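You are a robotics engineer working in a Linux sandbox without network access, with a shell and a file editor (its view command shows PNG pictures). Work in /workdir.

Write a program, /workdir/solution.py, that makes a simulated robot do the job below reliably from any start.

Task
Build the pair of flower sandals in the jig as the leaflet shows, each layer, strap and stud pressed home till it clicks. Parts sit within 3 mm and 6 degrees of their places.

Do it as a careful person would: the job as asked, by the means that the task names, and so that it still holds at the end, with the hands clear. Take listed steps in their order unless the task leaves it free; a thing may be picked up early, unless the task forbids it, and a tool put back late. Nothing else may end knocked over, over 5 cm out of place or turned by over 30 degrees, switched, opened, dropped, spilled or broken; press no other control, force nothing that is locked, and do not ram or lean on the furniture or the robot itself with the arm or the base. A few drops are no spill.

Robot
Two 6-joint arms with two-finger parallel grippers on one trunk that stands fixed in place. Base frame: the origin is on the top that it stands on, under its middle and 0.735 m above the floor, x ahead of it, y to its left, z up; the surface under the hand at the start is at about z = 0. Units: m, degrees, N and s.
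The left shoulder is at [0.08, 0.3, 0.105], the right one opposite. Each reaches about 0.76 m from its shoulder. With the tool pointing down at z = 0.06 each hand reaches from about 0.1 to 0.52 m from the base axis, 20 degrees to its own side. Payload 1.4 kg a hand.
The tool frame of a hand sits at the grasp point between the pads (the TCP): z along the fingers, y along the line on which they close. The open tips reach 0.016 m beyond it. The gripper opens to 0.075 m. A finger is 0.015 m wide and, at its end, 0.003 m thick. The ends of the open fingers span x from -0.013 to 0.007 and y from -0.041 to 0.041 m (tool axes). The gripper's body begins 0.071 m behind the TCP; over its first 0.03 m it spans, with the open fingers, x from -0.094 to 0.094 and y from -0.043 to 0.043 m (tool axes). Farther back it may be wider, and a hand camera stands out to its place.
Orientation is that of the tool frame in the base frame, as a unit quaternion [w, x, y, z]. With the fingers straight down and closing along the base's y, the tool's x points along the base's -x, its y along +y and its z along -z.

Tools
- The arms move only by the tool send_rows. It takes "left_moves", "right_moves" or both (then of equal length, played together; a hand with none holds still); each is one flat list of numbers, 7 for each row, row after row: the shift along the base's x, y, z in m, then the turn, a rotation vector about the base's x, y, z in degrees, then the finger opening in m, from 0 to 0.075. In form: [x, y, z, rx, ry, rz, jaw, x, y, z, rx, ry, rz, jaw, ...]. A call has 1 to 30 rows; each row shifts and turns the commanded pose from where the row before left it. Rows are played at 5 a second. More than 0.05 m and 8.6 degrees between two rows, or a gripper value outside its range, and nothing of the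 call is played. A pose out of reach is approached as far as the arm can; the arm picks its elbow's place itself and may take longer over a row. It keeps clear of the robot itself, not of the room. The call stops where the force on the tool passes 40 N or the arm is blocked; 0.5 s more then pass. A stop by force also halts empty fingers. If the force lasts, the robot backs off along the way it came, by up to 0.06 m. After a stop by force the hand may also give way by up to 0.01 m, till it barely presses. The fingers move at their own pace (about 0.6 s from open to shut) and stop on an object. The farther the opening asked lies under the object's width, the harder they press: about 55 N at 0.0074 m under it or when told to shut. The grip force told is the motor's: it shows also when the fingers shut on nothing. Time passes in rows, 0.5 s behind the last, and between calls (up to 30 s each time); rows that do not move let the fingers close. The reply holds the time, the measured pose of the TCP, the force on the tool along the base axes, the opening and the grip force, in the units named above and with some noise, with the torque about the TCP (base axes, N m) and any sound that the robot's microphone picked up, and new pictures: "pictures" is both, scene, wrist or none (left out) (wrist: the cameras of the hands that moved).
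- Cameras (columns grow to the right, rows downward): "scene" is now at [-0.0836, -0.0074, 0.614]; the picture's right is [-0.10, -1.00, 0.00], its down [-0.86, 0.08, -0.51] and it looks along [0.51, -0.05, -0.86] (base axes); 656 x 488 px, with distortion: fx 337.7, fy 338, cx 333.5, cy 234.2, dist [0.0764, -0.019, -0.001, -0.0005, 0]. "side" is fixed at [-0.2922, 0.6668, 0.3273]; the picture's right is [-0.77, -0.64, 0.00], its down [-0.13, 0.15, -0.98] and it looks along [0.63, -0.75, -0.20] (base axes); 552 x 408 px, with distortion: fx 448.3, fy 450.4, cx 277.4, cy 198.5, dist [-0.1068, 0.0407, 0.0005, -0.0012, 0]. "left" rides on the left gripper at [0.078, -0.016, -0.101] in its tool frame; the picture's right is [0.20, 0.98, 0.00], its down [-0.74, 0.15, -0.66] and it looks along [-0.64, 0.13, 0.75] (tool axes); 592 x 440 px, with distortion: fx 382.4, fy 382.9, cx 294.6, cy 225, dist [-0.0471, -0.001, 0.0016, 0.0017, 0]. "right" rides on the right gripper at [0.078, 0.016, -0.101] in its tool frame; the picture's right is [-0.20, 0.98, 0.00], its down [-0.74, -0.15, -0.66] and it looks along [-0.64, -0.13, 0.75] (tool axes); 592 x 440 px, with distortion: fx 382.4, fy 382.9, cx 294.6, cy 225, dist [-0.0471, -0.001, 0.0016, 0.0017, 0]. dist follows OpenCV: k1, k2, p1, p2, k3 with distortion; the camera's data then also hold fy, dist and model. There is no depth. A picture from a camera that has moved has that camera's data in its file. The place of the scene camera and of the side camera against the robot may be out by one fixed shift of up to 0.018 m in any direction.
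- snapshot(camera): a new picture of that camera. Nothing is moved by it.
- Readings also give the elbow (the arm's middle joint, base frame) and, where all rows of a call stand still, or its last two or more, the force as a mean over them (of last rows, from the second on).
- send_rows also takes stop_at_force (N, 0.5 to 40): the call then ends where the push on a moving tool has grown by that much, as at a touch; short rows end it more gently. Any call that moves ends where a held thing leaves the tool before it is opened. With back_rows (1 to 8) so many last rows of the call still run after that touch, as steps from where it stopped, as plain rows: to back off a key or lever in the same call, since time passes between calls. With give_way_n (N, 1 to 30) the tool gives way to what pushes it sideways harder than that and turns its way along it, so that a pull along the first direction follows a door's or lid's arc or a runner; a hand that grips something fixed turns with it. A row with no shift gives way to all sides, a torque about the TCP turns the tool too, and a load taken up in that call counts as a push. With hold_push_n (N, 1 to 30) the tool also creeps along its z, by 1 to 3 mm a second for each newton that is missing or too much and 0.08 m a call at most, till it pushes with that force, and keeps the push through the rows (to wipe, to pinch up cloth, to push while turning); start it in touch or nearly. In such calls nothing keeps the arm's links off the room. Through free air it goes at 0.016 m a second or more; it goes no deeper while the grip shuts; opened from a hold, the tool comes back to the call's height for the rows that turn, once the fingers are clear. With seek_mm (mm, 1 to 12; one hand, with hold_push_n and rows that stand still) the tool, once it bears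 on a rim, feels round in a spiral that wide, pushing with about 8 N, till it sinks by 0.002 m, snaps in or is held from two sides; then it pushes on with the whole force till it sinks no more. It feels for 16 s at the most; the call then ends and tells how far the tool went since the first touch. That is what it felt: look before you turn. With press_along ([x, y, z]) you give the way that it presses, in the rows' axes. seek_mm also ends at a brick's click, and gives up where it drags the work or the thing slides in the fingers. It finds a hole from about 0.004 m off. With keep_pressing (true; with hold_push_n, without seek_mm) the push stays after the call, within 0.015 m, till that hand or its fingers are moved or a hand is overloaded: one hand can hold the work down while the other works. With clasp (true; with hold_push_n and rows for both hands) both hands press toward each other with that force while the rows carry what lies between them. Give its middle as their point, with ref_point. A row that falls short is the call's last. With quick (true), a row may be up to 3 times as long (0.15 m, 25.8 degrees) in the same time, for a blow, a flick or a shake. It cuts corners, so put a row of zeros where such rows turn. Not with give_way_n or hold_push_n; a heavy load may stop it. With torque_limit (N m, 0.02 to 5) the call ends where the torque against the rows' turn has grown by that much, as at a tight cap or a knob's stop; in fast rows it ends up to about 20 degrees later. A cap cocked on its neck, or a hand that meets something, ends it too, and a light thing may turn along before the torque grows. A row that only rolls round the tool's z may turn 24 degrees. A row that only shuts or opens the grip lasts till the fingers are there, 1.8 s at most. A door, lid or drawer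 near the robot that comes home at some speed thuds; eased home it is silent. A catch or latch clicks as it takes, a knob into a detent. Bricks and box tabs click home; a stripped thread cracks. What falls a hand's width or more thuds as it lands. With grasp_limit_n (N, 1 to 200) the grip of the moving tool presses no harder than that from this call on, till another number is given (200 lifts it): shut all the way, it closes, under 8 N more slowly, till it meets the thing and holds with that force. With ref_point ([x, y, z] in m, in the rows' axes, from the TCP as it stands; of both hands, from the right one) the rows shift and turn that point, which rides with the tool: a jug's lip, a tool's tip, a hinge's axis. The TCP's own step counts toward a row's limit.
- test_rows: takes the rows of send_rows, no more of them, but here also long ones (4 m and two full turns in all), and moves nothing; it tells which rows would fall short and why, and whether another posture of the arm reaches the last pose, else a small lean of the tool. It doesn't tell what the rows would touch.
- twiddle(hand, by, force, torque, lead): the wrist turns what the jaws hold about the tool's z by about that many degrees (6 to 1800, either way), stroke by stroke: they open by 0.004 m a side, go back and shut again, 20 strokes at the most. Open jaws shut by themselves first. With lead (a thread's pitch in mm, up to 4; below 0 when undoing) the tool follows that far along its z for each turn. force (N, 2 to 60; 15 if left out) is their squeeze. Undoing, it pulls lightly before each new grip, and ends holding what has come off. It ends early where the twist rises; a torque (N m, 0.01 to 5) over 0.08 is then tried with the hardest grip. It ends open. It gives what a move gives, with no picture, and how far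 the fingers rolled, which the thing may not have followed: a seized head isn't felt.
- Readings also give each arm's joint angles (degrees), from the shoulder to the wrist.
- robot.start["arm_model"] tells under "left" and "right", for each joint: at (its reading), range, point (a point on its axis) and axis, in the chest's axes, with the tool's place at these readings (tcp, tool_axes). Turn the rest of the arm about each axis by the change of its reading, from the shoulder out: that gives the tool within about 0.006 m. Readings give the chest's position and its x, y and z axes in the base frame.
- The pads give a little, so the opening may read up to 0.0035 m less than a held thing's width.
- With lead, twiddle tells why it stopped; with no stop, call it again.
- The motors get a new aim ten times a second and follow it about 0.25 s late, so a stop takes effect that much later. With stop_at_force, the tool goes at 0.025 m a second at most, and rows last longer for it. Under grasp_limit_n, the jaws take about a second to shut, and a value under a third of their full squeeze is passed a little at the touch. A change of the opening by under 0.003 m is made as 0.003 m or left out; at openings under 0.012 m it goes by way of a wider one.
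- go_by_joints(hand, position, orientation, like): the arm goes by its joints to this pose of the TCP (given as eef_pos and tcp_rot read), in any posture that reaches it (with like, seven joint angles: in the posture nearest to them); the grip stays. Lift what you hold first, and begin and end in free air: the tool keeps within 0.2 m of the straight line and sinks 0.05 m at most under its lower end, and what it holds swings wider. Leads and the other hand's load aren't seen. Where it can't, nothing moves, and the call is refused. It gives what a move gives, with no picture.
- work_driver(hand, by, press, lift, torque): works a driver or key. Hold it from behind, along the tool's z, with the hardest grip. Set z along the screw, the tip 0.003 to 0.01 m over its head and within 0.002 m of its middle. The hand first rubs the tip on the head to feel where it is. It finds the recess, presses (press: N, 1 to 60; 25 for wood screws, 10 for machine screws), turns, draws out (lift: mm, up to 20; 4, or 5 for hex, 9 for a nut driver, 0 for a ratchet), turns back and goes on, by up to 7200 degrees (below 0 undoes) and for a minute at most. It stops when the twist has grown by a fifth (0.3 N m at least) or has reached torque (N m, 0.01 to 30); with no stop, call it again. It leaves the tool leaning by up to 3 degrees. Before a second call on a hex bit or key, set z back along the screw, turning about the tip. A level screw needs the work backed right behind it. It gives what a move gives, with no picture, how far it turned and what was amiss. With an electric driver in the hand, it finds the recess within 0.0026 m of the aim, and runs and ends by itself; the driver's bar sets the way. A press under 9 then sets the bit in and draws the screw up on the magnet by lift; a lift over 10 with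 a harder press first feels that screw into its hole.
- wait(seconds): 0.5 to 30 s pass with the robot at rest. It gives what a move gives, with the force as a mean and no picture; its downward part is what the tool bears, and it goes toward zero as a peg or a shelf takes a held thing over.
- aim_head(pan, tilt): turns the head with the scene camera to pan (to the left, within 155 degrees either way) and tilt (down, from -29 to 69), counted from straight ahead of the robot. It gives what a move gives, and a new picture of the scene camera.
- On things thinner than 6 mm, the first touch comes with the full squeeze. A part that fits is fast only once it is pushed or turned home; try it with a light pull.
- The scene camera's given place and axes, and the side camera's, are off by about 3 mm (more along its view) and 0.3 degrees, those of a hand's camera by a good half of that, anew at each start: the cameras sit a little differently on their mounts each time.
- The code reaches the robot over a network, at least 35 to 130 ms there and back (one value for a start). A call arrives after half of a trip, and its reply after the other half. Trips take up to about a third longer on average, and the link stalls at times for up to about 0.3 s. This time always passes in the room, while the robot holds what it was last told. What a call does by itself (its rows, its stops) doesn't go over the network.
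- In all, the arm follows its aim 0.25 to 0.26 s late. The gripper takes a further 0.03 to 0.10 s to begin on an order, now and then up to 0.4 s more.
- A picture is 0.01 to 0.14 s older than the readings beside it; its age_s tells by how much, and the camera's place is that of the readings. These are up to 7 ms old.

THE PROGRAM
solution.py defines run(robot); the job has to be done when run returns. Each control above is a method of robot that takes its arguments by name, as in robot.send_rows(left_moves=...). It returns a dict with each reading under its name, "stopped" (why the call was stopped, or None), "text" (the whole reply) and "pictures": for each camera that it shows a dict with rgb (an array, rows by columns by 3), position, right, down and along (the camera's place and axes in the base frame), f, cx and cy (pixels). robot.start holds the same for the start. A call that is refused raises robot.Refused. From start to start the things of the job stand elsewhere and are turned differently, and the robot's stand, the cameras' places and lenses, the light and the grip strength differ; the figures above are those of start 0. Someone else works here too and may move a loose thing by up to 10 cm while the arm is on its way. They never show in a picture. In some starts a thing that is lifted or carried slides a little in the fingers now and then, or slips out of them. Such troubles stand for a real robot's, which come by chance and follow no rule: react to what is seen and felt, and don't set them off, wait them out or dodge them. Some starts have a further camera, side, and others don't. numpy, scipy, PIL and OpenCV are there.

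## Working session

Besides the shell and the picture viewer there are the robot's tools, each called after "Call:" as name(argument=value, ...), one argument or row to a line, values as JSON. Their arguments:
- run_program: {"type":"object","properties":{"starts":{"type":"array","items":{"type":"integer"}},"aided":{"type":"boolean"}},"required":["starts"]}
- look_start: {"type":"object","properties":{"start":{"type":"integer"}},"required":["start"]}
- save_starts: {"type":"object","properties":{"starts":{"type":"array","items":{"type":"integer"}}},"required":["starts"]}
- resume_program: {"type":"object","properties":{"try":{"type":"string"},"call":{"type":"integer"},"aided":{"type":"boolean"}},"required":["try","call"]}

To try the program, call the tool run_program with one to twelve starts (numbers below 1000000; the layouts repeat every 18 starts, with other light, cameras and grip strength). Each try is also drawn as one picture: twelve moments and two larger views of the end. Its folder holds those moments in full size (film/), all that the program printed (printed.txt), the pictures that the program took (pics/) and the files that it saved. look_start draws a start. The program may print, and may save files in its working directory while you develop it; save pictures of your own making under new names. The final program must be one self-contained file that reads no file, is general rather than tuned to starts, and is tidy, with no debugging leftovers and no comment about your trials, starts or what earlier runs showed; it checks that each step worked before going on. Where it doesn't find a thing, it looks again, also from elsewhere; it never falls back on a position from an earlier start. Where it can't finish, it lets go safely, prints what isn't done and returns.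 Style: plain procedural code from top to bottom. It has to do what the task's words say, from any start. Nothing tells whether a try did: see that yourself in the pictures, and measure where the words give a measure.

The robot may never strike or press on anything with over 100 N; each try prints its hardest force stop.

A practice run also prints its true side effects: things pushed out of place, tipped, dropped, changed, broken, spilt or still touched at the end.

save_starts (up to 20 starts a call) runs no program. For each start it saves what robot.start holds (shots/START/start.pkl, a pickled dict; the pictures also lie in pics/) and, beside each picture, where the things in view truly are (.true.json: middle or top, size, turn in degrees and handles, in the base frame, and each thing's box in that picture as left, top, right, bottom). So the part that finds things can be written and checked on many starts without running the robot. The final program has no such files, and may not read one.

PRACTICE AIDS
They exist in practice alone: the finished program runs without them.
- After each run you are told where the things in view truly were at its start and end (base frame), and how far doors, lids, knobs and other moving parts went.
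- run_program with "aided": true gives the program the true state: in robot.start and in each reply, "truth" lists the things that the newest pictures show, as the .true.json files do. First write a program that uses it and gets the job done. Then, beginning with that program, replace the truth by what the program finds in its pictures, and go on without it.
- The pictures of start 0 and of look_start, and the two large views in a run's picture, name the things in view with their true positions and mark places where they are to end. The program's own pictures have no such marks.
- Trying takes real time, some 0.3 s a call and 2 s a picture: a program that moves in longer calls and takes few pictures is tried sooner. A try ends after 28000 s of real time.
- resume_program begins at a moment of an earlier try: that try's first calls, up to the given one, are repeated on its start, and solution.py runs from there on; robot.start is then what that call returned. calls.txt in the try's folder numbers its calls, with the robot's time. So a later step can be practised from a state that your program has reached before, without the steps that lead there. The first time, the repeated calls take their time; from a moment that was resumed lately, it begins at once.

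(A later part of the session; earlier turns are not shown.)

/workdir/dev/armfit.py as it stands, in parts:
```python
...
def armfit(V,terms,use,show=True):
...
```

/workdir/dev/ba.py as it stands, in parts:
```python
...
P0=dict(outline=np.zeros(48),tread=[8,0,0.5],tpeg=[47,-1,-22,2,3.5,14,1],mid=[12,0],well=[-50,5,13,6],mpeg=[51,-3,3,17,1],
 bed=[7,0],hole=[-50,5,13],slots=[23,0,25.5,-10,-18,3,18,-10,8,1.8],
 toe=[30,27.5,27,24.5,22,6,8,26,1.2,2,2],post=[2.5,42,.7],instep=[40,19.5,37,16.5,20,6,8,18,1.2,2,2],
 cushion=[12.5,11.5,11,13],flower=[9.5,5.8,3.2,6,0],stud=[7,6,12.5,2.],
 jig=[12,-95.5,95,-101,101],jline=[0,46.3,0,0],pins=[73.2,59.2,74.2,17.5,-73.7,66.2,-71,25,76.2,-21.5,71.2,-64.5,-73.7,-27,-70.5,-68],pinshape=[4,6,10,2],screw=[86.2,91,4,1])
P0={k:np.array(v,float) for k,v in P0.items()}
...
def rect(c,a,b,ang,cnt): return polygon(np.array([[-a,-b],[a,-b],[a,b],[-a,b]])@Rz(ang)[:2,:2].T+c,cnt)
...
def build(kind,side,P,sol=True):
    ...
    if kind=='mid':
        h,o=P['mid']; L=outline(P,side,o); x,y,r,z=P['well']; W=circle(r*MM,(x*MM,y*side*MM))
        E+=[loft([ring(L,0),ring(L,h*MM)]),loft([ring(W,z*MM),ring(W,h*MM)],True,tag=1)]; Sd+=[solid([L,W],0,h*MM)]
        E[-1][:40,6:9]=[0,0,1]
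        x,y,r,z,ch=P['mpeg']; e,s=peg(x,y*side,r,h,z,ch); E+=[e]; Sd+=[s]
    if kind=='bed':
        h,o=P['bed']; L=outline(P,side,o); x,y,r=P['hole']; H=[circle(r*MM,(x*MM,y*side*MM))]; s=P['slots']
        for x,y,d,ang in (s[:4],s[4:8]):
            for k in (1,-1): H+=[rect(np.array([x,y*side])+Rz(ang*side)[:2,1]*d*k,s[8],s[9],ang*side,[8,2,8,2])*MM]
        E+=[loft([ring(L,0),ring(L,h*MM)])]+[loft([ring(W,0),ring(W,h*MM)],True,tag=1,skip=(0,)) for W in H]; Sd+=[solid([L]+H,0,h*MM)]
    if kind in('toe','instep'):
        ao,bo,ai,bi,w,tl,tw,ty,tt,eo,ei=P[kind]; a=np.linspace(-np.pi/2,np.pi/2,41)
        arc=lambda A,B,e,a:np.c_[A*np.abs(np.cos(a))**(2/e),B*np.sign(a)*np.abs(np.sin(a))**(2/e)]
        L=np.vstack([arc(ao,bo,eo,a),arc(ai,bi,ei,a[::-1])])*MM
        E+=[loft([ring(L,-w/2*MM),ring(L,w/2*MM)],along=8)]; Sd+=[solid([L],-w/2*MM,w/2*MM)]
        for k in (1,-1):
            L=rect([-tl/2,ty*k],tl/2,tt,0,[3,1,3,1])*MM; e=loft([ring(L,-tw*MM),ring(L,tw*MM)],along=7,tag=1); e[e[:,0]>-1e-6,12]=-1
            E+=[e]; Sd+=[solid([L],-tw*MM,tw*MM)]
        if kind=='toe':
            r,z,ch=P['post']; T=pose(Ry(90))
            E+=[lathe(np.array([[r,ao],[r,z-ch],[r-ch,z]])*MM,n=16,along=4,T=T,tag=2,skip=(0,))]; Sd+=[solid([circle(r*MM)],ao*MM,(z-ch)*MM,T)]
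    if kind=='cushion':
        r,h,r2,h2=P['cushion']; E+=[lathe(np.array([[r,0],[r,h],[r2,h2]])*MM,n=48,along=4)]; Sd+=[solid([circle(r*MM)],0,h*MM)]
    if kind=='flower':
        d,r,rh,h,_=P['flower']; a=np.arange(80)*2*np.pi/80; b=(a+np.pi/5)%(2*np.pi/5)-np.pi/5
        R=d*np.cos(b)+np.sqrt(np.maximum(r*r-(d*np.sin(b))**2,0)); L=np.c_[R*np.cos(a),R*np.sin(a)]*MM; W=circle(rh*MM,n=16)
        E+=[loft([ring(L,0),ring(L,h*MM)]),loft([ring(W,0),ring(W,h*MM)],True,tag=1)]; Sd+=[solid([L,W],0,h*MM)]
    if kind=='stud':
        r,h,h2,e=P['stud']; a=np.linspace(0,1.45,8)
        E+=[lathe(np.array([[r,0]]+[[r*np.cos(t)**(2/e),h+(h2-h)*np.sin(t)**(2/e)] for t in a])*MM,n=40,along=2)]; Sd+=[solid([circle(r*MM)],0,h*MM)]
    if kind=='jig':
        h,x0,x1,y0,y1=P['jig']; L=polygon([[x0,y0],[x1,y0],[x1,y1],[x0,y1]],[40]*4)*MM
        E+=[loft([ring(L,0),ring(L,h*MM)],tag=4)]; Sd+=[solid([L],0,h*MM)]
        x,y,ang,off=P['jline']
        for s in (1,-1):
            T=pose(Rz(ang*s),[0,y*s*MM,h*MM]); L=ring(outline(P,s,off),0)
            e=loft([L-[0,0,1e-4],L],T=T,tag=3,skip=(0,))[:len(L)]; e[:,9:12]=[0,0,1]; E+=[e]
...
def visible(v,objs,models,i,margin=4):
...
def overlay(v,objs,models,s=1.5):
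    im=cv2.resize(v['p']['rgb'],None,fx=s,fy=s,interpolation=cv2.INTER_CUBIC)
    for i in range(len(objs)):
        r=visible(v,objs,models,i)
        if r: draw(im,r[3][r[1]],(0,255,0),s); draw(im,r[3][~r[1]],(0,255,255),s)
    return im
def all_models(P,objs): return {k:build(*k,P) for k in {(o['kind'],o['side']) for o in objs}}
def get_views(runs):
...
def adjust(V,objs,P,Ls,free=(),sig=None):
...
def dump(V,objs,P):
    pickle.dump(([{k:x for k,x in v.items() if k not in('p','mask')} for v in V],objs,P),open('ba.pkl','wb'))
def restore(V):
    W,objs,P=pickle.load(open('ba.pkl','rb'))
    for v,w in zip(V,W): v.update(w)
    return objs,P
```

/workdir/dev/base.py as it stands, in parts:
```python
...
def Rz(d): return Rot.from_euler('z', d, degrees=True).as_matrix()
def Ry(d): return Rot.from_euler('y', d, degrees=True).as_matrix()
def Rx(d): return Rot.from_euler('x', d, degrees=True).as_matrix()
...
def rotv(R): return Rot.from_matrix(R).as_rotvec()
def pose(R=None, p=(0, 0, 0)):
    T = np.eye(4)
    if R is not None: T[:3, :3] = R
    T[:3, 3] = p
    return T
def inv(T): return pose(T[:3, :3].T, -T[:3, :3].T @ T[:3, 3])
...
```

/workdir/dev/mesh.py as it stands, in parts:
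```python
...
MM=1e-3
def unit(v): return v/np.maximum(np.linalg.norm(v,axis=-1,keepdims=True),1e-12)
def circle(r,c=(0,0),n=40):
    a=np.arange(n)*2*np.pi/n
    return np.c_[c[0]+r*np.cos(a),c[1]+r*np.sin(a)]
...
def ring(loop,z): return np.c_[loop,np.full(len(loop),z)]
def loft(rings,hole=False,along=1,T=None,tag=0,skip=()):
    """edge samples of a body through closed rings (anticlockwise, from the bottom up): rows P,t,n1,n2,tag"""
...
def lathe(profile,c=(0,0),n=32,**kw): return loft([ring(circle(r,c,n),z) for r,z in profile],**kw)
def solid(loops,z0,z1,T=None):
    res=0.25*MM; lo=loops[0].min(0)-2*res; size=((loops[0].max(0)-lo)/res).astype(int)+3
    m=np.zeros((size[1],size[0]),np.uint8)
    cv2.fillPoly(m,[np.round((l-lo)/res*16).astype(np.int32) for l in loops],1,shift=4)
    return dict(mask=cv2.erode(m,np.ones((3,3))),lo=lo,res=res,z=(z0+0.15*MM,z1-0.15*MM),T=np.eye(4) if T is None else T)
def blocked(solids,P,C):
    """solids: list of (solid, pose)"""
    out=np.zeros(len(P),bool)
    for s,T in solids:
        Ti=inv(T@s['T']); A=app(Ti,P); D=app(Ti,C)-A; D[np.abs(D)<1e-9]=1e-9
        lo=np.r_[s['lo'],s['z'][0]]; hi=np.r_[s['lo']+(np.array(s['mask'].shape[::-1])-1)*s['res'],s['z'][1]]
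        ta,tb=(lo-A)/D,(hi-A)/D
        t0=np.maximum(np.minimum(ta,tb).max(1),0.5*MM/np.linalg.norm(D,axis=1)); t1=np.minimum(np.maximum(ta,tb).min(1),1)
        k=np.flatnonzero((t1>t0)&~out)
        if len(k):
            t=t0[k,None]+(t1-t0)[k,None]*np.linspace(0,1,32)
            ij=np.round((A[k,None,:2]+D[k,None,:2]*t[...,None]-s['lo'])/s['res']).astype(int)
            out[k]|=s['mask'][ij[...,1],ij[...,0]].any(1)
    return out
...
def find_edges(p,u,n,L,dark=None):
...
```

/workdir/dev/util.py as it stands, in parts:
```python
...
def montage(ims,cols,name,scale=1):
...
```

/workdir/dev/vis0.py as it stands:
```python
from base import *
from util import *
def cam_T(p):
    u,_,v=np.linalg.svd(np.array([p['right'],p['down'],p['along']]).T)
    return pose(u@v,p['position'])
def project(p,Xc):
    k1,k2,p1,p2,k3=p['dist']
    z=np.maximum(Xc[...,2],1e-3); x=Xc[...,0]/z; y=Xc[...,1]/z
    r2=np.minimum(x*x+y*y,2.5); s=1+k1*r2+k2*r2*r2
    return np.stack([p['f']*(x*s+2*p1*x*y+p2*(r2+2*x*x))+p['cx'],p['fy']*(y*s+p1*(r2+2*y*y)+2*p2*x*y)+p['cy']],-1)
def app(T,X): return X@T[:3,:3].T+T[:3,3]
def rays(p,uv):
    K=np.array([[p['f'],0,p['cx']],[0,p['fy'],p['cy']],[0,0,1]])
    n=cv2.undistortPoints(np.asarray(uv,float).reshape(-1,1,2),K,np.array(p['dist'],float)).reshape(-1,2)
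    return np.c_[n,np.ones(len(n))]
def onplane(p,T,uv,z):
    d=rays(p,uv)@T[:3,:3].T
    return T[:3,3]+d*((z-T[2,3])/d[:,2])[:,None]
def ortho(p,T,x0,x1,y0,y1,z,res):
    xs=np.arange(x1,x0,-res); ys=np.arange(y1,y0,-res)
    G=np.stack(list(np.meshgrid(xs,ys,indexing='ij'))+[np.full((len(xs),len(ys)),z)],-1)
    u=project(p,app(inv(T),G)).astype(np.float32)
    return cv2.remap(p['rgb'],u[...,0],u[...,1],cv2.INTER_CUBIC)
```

View /workdir/view/a.png

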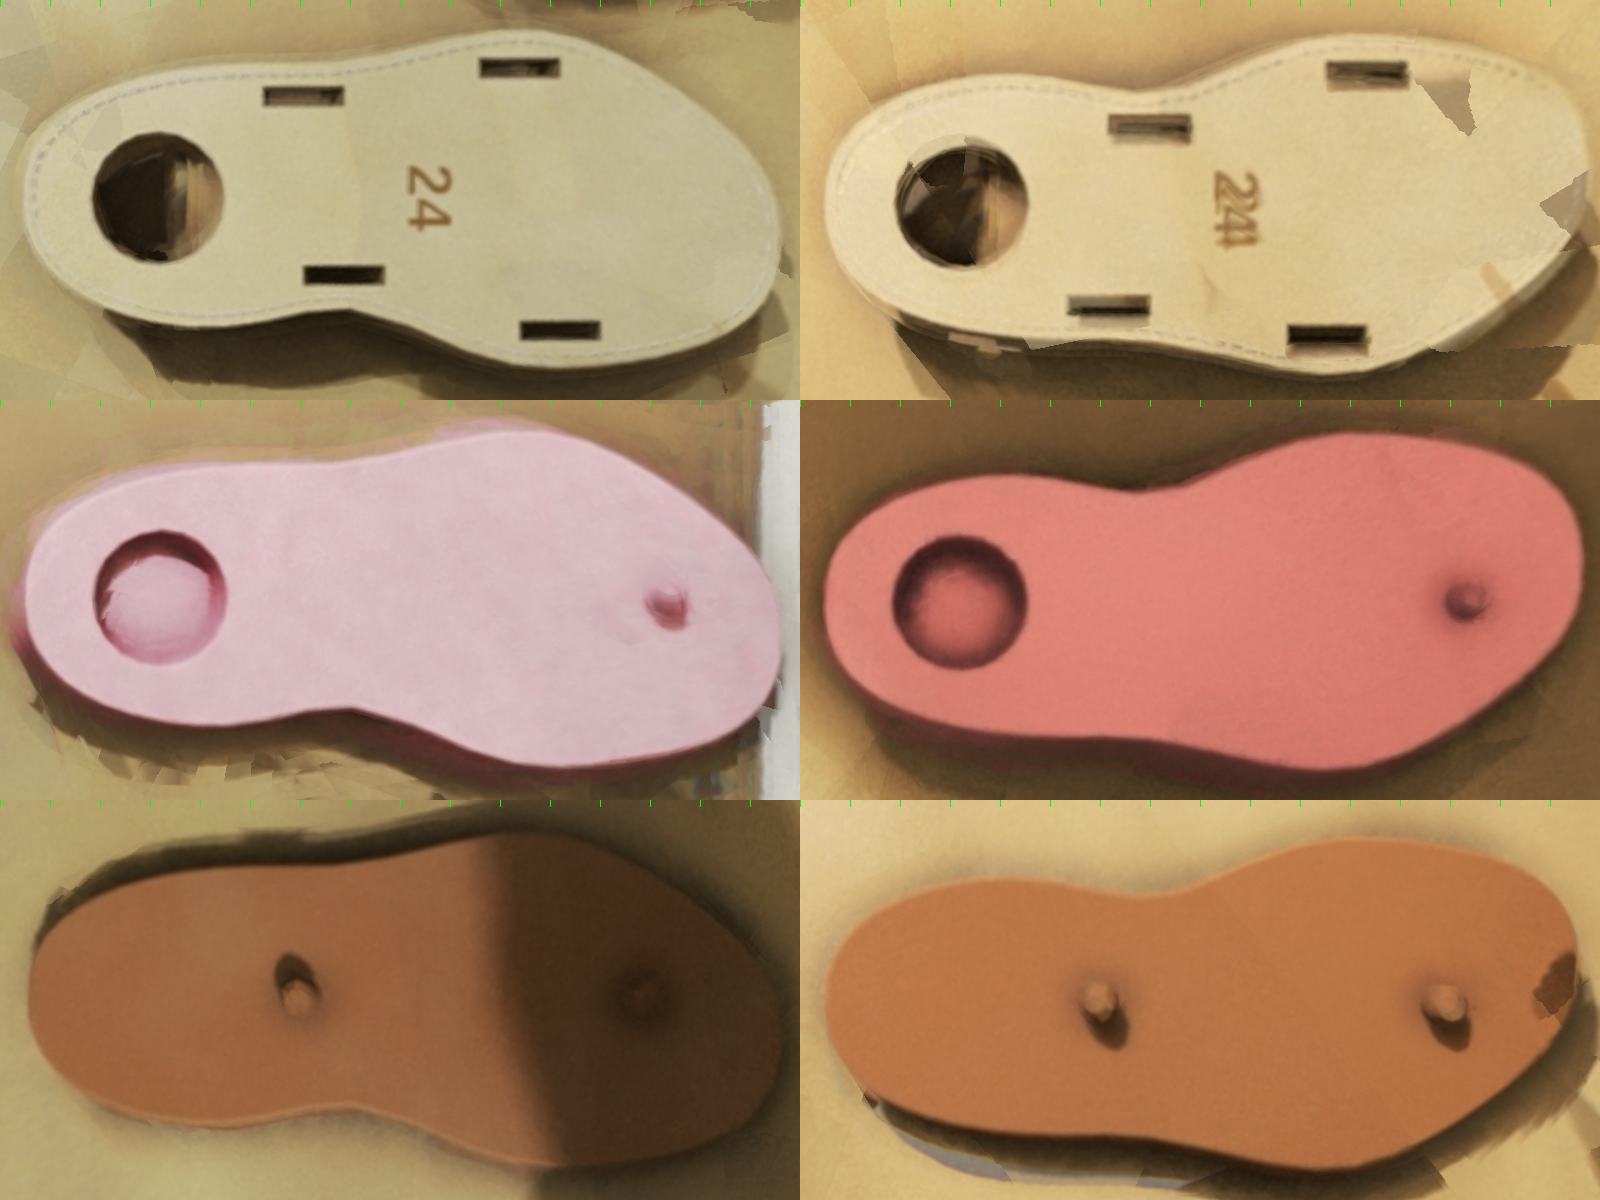

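```bash
cd /workdir/dev; cat > m2.py <<'E'
from ba import *
V,truth=get_views(['003','004']); objs,P=restore(V)
for name,out in (('toe','a'),('instep','b')):
  ims=[]
  for o in objs:
    if o['kind']!=name: continue
    c=[]
    for i,v in enumerate(V):
        X=app(inv(v['T'])@o['T'],np.array([.017,0,0])); u=project(v['p'],X)
        if X[2]>0 and 60<u[0]<530 and 50<u[1]<330 and v['mask'][int(u[1]),int(u[0])]>25: c.append((X[2],i,u))
    c.sort(key=lambda t:t[0])
    for z,i,u in c[:6]:
        s=z/0.15*2.2; M=np.array([[s,0,190-s*u[0]],[0,s,190-s*u[1]]])
        im=cv2.warpAffine(V[i]['p']['rgb'],M,(380,380),flags=cv2.INTER_CUBIC); cv2.putText(im,str(i),(5,20),0,.7,(0,255,0)); ims.append(im)
  montage(ims,4,out)
E
python m2.py
```

```text
(no output)
```

View /workdir/view/a.png

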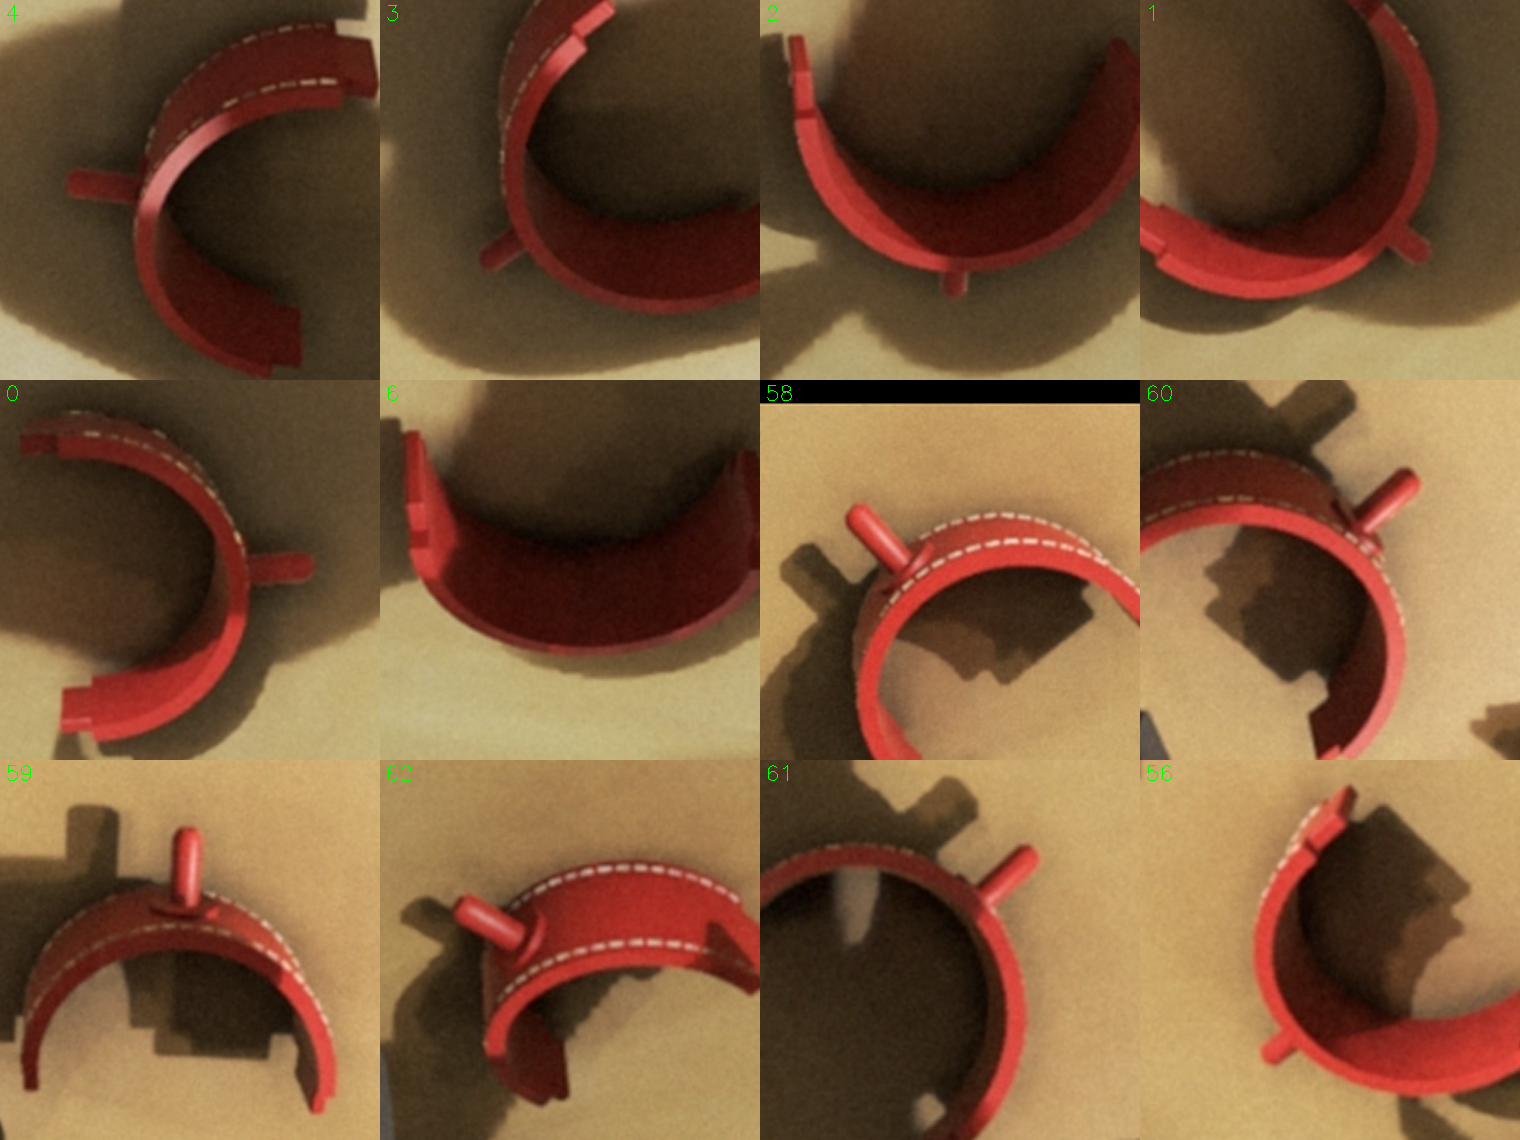

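View /workdir/view/b.png

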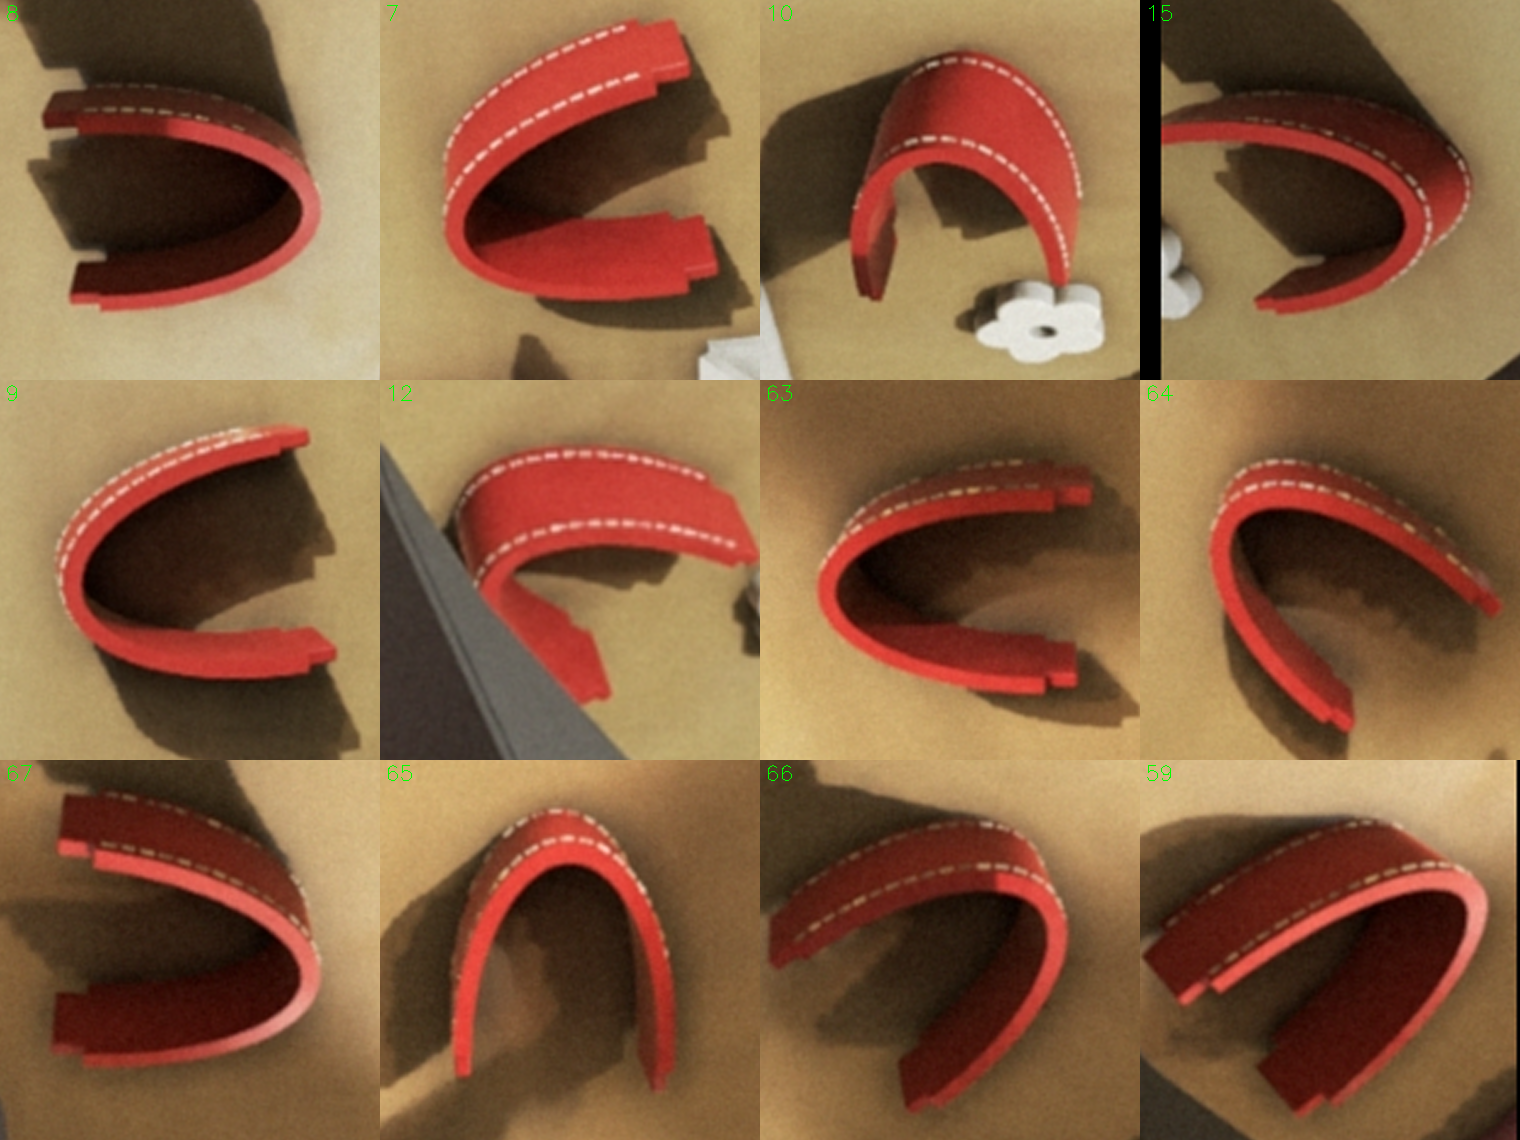

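```bash
cd /workdir/dev; cp ba.pkl ba_4.pkl; python - <<'E'
s=open('ba.py').read()
a=s.index("    if kind in('toe','instep'):\n        ao"); b=s.index("    if kind=='cushion':")
s=s[:a]+'''    if kind in('toe','instep'):
        ao,bo,ai,bi,w,tl,tw,ty,tt,k0,ex=P[kind]; a=np.linspace(-np.pi/2,np.pi/2,41); k=-k0/100*side
        arc=lambda A,B,a:np.c_[A*np.abs(np.cos(a))**(2/ex),B*np.sign(a)*np.abs(np.sin(a))**(2/ex)]
        # loop coords (u=height, v=-y), loft axis = x ; lying frame by rotation about u
        SH=np.eye(4); SH[2,1]=-k
        al=np.arctan(k); LIE=pose(Rx(np.degrees(al)))
        def sh(L,z): return app(LIE@SH,ring(L,z))
        L=np.vstack([arc(ao,bo,a),arc(ai,bi,a[::-1])])*MM
        def prism(L,h,**kw):
            e=loft([app(SH,ring(L,-h)),app(SH,ring(L,h))],**kw); n=len(L); cap=unit(np.array([0,k,1.])); e[:n,6:9]=-cap; e[n:2*n,9:12]=cap
            E4=e[:,:12].reshape(-1,4,3)@LIE[:3,:3].T; return np.c_[E4.reshape(-1,12),e[:,12]]
        E+=[prism(L,w/2*MM,along=8)]; Sd+=[solid([L],-w/2*MM,w/2*MM,LIE@SH)]
        for j in (1,-1):
            L=rect([-tl/2,ty*j],tl/2,tt,0,[3,1,3,1])*MM; e=prism(L,tw*MM,along=7,tag=1); e[e[:,0]>-1e-6,12]=-1
            E+=[e]; Sd+=[solid([L],-tw*MM,tw*MM,LIE@SH)]
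        if kind=='toe':
            r,z,ch=P['post']; T=pose(Ry(90))
            E+=[lathe(np.array([[r,ao+1],[r,z-ch],[r-ch,z]])*MM,n=16,along=4,T=T,tag=2,skip=(0,))]; Sd+=[solid([circle(r*MM)],ao*MM,(z-ch)*MM,T)]
'''+s[b:]
s=s.replace("for k in (1,-1): H+=[rect(np.array([x,y*side])+Rz(ang*side)[:2,1]*d*k,s[8],s[9],ang*side,[8,2,8,2])*MM]","for k in (1,-1): H+=[rect(np.array([x-ang*k,(y+d*k)*side]),s[8],s[9],0,[8,2,8,2])*MM]")
s=s.replace("slots=[23,0,25.5,-10,-18,3,18,-10,8,1.8]","slots=[28,0.2,26.2,4,-15.3,2.85,17.85,4,8,1.8]")
s=s.replace("toe=[30,27.5,27,24.5,22,6,8,26,1.2,2,2]","toe=[28,27.7,25,24.7,22,6,7,26.2,1.2,15.3,2]").replace("instep=[40,19.5,37,16.5,20,6,8,18,1.2,2,2]","instep=[40,19.4,37,16.4,20,6,7,17.85,1.2,22.4,2]")
s=s.replace("Ti=inv(T@s['T'])","Ti=np.linalg.inv(T@s['T'])")
open('ba.py','w').write(s)
s=open('mesh.py').read().replace("Ti=inv(T@s['T'])","Ti=np.linalg.inv(T@s['T'])"); open('mesh.py','w').write(s)
E
cat > ba5.py <<'E'
from armfit import *
V,truth=get_views(['003','004']); objs,P=restore(V)
for k in ('slots','toe','instep','post'): P[k]=P0[k].copy()
P['hole']=np.array([-48.4,.6,13.2]); P['mpeg']=np.array([51,-1,3,17,1.]); P['tpeg']=np.array([47,0,-21.3,.7,3,14,1.]); P['tread'][0]=8; P['bed'][0]=7
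for k in ('hole','mpeg','tpeg'): P0[k]=P[k].copy()
straps=[o for o in objs if o['kind'] in ('toe','instep')]
for o in straps:
    t=[t for t in truth if t['name']==o['name']][0]; print(o['name'],o['side'],t['yaw'],np.degrees(rotv(o['T'][:3,:3])[2]),o['T'][:3,3]*1000,t['centre'])
    o['T'][2,3]={'toe':.0109,'instep':.0098}[o['kind']]
def score(o,side):
    q=dict(o,side=side); m=all_models(P,[q]); sc=[]
    for v in V:
        r=visible(v,[q],m,0)
        if r and len(r[0])>100:
            d,g=find_edges(v['p'],r[3],r[4],6); sc+=list((g>.05)/(1+(d/2)**2))
    return np.mean(sc)
for o in straps: print(o['name'],[round(score(o,s),3) for s in (1,-1)])
models=all_models(P,objs)
montage([overlay(V[i],objs,models,1.4) for i in (4,7,59,67)],2,'a')
dump(V,objs,P)
E
python ba5.py
```

```text
left toe strap 1 91.0 3.7464522851385134 [356.56 306.15  11.  ] [0.373, 0.307, 0.011]
left instep strap 1 -86.0 -172.0806852862704 [534.27 216.6   11.  ] [0.518, 0.215, 0.011]
right toe strap -1 120.0 -151.06272825019704 [ 482.32 -405.08   11.  ] [0.468, -0.413, 0.011]
right instep strap -1 80.0 166.50061829951815 [ 442.85 -320.34   11.  ] [0.426, -0.317, 0.011]
left toe strap [np.float64(0.541), np.float64(0.515)]
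left instep strap [np.float64(0.538), np.float64(0.538)]
right toe strap [np.float64(0.393), np.float64(0.376)]
right instep strap [np.float64(0.54), np.float64(0.55)]
```

View /workdir/view/a.png

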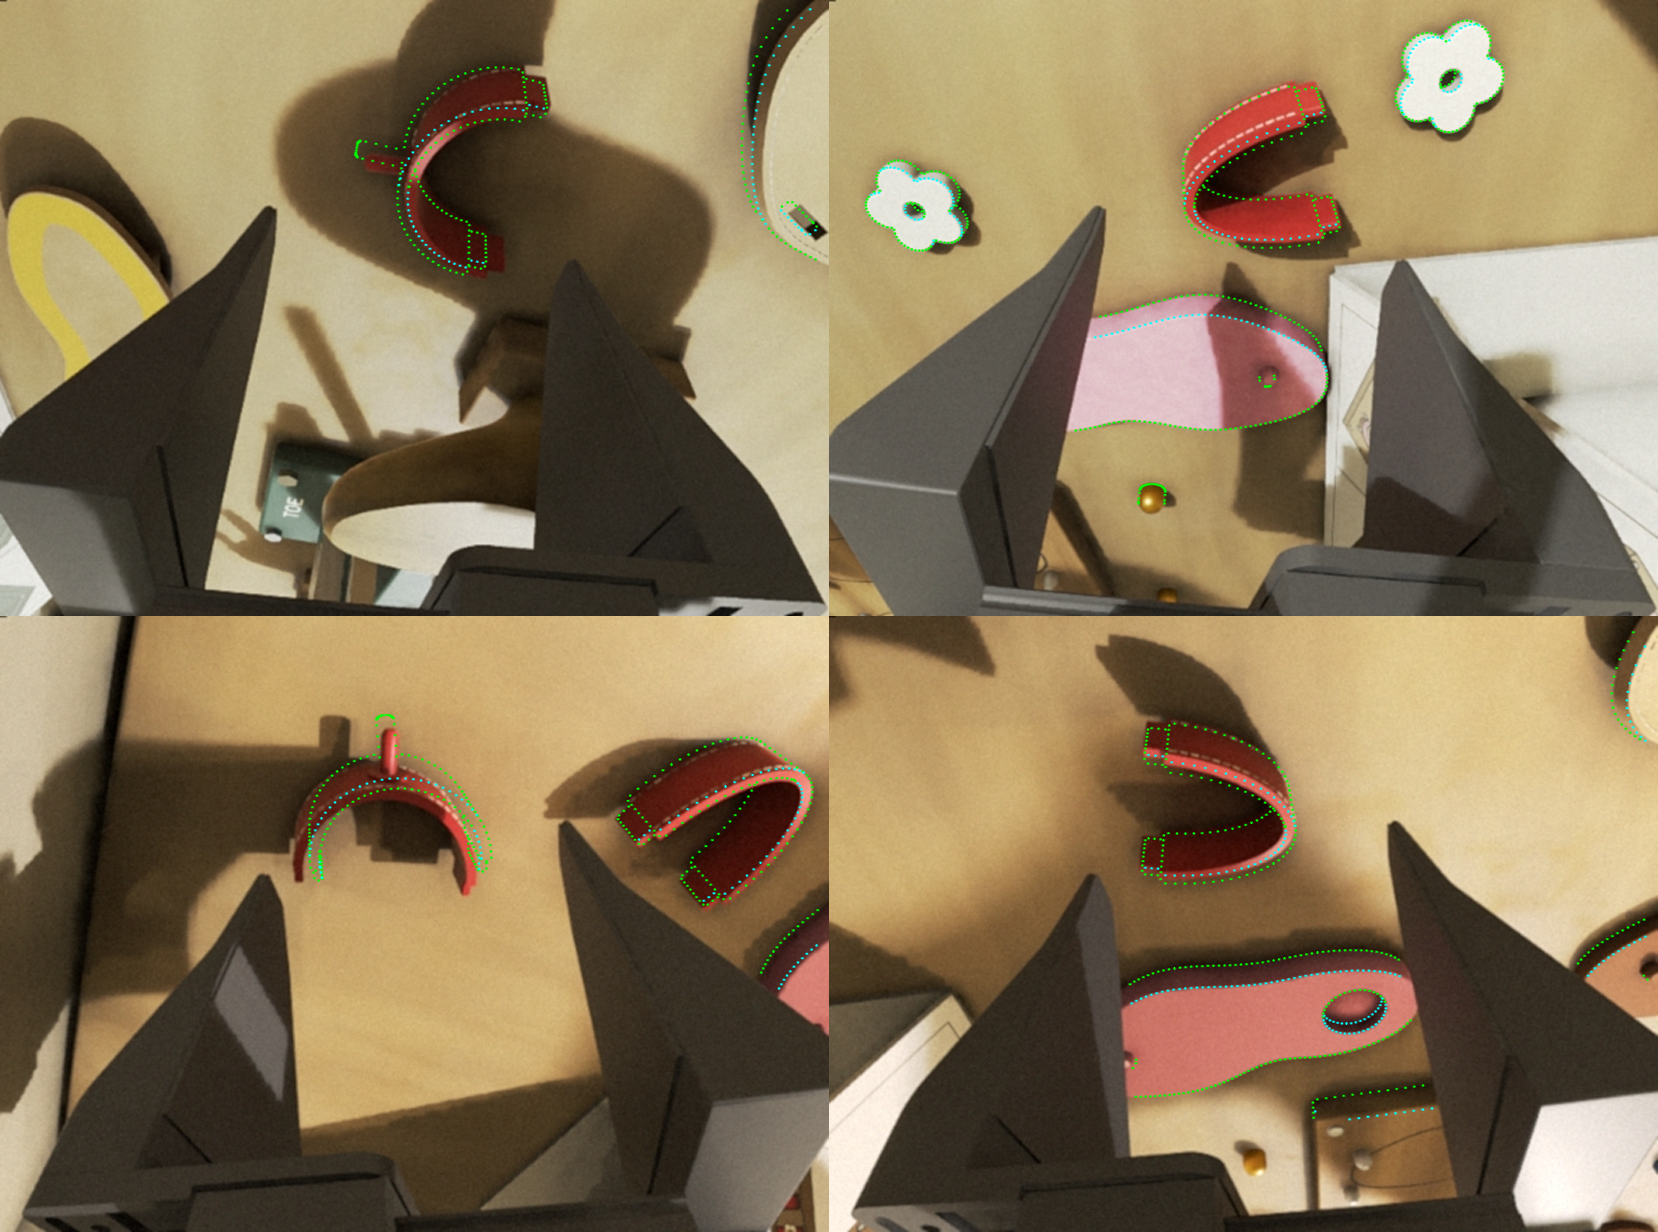

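```bash
cd /workdir/dev; cat > ba6.py <<'E'
from armfit import *
import ba, mesh
V,truth=get_views(['003','004']); objs,P=restore(V)
straps=[o for o in objs if o['kind'] in ('toe','instep')]
others=[o for o in objs if o not in straps] if 0 else [o for o in objs if o['kind'] not in ('toe','instep')]
terms=['sag','base','tool']
adjust(V,others,P,[6,4,3],sig=[.002]*3+[.008]*3)
armfit(V,terms,lambda v:v['inl']>0.6 and v['n']>150)
for v in V:
    if v['inl']<0.6 or v['n']<150: v['T']=v['Tp'].copy()
def red(v):
    im=cv2.GaussianBlur(v['p']['rgb'].astype(np.float32),(0,0),0.7)+8
    return np.log(im[...,0]/im[...,1])
from scipy.optimize import minimize
for o in straps:
    t=[t for t in truth if t['name']==o['name']][0]
    for side in (1,-1):
        q=dict(o,side=side); m=all_models(P,[q]); E=m[o['kind'],side][0]; D=[]
        for v in V:
            r=visible(v,[q],m,0,8)
            if r and len(r[0])>120 and np.linalg.norm(v['T'][:3,3]-o['T'][:3,3])<.25:
                g=cv2.GaussianBlur(np.clip(red(v),.4,1),(0,0),2); D.append((v,E[r[0][r[1]],:3],r[4][r[1]],cv2.Sobel(g,-1,1,0)/8,cv2.Sobel(g,-1,0,1)/8))
        def sc(x):
            T=o['T']@pose(Rz(x[2]),[x[0]*MM,x[1]*MM,0]); s=[]
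            for v,X,n,gx,gy in D:
                u=project(v['p'],app(inv(v['T'])@T,X)).astype(np.float32)[None]
                s.append(-(cv2.remap(gx,u[...,0],u[...,1],1)*n[:,0]+cv2.remap(gy,u[...,0],u[...,1],1)*n[:,1])[0])
            return -np.concatenate(s).mean()
        G=[(a,b,c) for a in range(-8,9,2) for b in range(-8,9,2) for c in range(-12,13,4)]
        x=np.array(min(G,key=sc),float); r=minimize(sc,x,method='Nelder-Mead',options=dict(initial_simplex=x+np.r_[np.zeros((1,3)),np.eye(3)],xatol=.05,fatol=1e-5))
        T=o['T']@pose(Rz(r.x[2]),[r.x[0]*MM,r.x[1]*MM,0]); print(o['name'],side,len(D),r.x,round(r.fun*100,2),np.degrees(rotv(T[:3,:3])[2]),t['yaw'],app(T,np.array([.0175,0,0]))*1000,t['centre'])
        if side==o['side']: best=T
    o['T']=best; o['T0']=best.copy()
adjust(V,objs,P,[6,5,4,4],sig=[.002]*3+[.008]*3)
models=all_models(P,objs)
montage([overlay(V[i],objs,models,1.4) for i in (4,7,59,67)],2,'a')
dump(V,objs,P)
E
time python ba6.py
```

```text
6 {'flower': 0.35, 'mid': 0.28, 'bed': 0.5, 'stud': 0.27, 'tread': 0.52, 'cushion': 0.31, 'jig': 0.21}
4 {'flower': 0.3, 'cushion': 0.3, 'mid': 0.27, 'bed': 0.36, 'stud': 0.26, 'tread': 0.4, 'jig': 0.2}
3 {'flower': 0.29, 'mid': 0.25, 'bed': 0.32, 'stud': 0.25, 'tread': 0.38, 'cushion': 0.29, 'jig': 0.19}
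   left 115 1.90 [0.74 0.62 0.27 0.06 0.06 0.16] o0 0.59 o1 0.74 o2 -0.19 o3 -1.84 o4 2.64 o5 -0.85 k1 0.03 k2 -0.04 k3 0.59 k4 0.88 t0 -0.71 t1 -0.05 t2 0.38 r0 -0.09 r1 -0.18 p0 -8.95 p1 -3.80 p2 1.00 w0 -0.08 w1 -0.92
   right 57 1.72 [0.42 0.61 0.25 0.09 0.08 0.14] o0 0.60 o1 0.84 o2 0.19 o3 4.25 o4 1.84 o5 -2.64 k1 0.02 k2 -0.00 k3 0.74 k4 0.41 t0 -1.14 t1 0.13 t2 -0.45 r0 0.04 r1 -0.03 p0 20.11 p1 2.41 p2 -2.59 w0 0.39 w1 -0.96
left toe strap 1 10 [-1.59 -1.33  6.34] -5.42 10.086084396306896 91.0 [372.3  307.78  10.9 ] [0.373, 0.307, 0.011]
left toe strap -1 12 [-1.62  0.37  4.94] -4.15 8.683538537293767 91.0 [372.22 309.05  10.9 ] [0.373, 0.307, 0.011]
left instep strap 1 7 [-2.02 -1.13 -0.6 ] -4.9 -172.67647969301618 -86.0 [518.75 215.76   9.8 ] [0.518, 0.215, 0.011]
left instep strap -1 7 [-1.75  1.7   2.49] -3.67 -169.58827480740544 -86.0 [519.02 211.99   9.8 ] [0.518, 0.215, 0.011]
right toe strap 1 8 [-2.96  3.01 -6.1 ] -2.67 -157.1584895716852 120.0 [ 470.24 -413.07   10.9 ] [0.468, -0.413, 0.011]
right toe strap -1 8 [-2.61  5.42 -8.97] -3.53 -160.03465697727444 120.0 [ 470.78 -414.54   10.9 ] [0.468, -0.413, 0.011]
right instep strap 1 12 [-1.5  -0.98 -1.94] -3.29 164.5584884991908 80.0 [ 427.66 -315.08    9.8 ] [0.426, -0.317, 0.011]
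right instep strap -1 12 [-1.47  2.03 -0.59] -5.04 165.90811401421686 80.0 [ 426.83 -318.39    9.8 ] [0.426, -0.317, 0.011]
6 {'flower': 0.34, 'cushion': 0.31, 'mid': 0.28, 'bed': 0.39, 'toe': 1.31, 'instep': 1.18, 'stud': 0.27, 'tread': 0.41, 'jig': 0.21}
5 {'flower': 0.32, 'mid': 0.28, 'bed': 0.34, 'toe': 0.99, 'instep': 0.92, 'stud': 0.26, 'tread': 0.39, 'cushion': 0.31, 'jig': 0.2}
4 {'flower': 0.3, 'mid': 0.27, 'bed': 0.3, 'toe': 0.84, 'instep': 0.78, 'stud': 0.26, 'tread': 0.38, 'cushion': 0.3, 'jig': 0.2}
4 {'flower': 0.29, 'mid': 0.27, 'bed': 0.29, 'toe': 0.78, 'instep': 0.73, 'stud': 0.26, 'tread': 0.38, 'cushion': 0.3, 'jig': 0.2}
real	0m21.212s
user	0m20.664s
sys	0m0.748s
```

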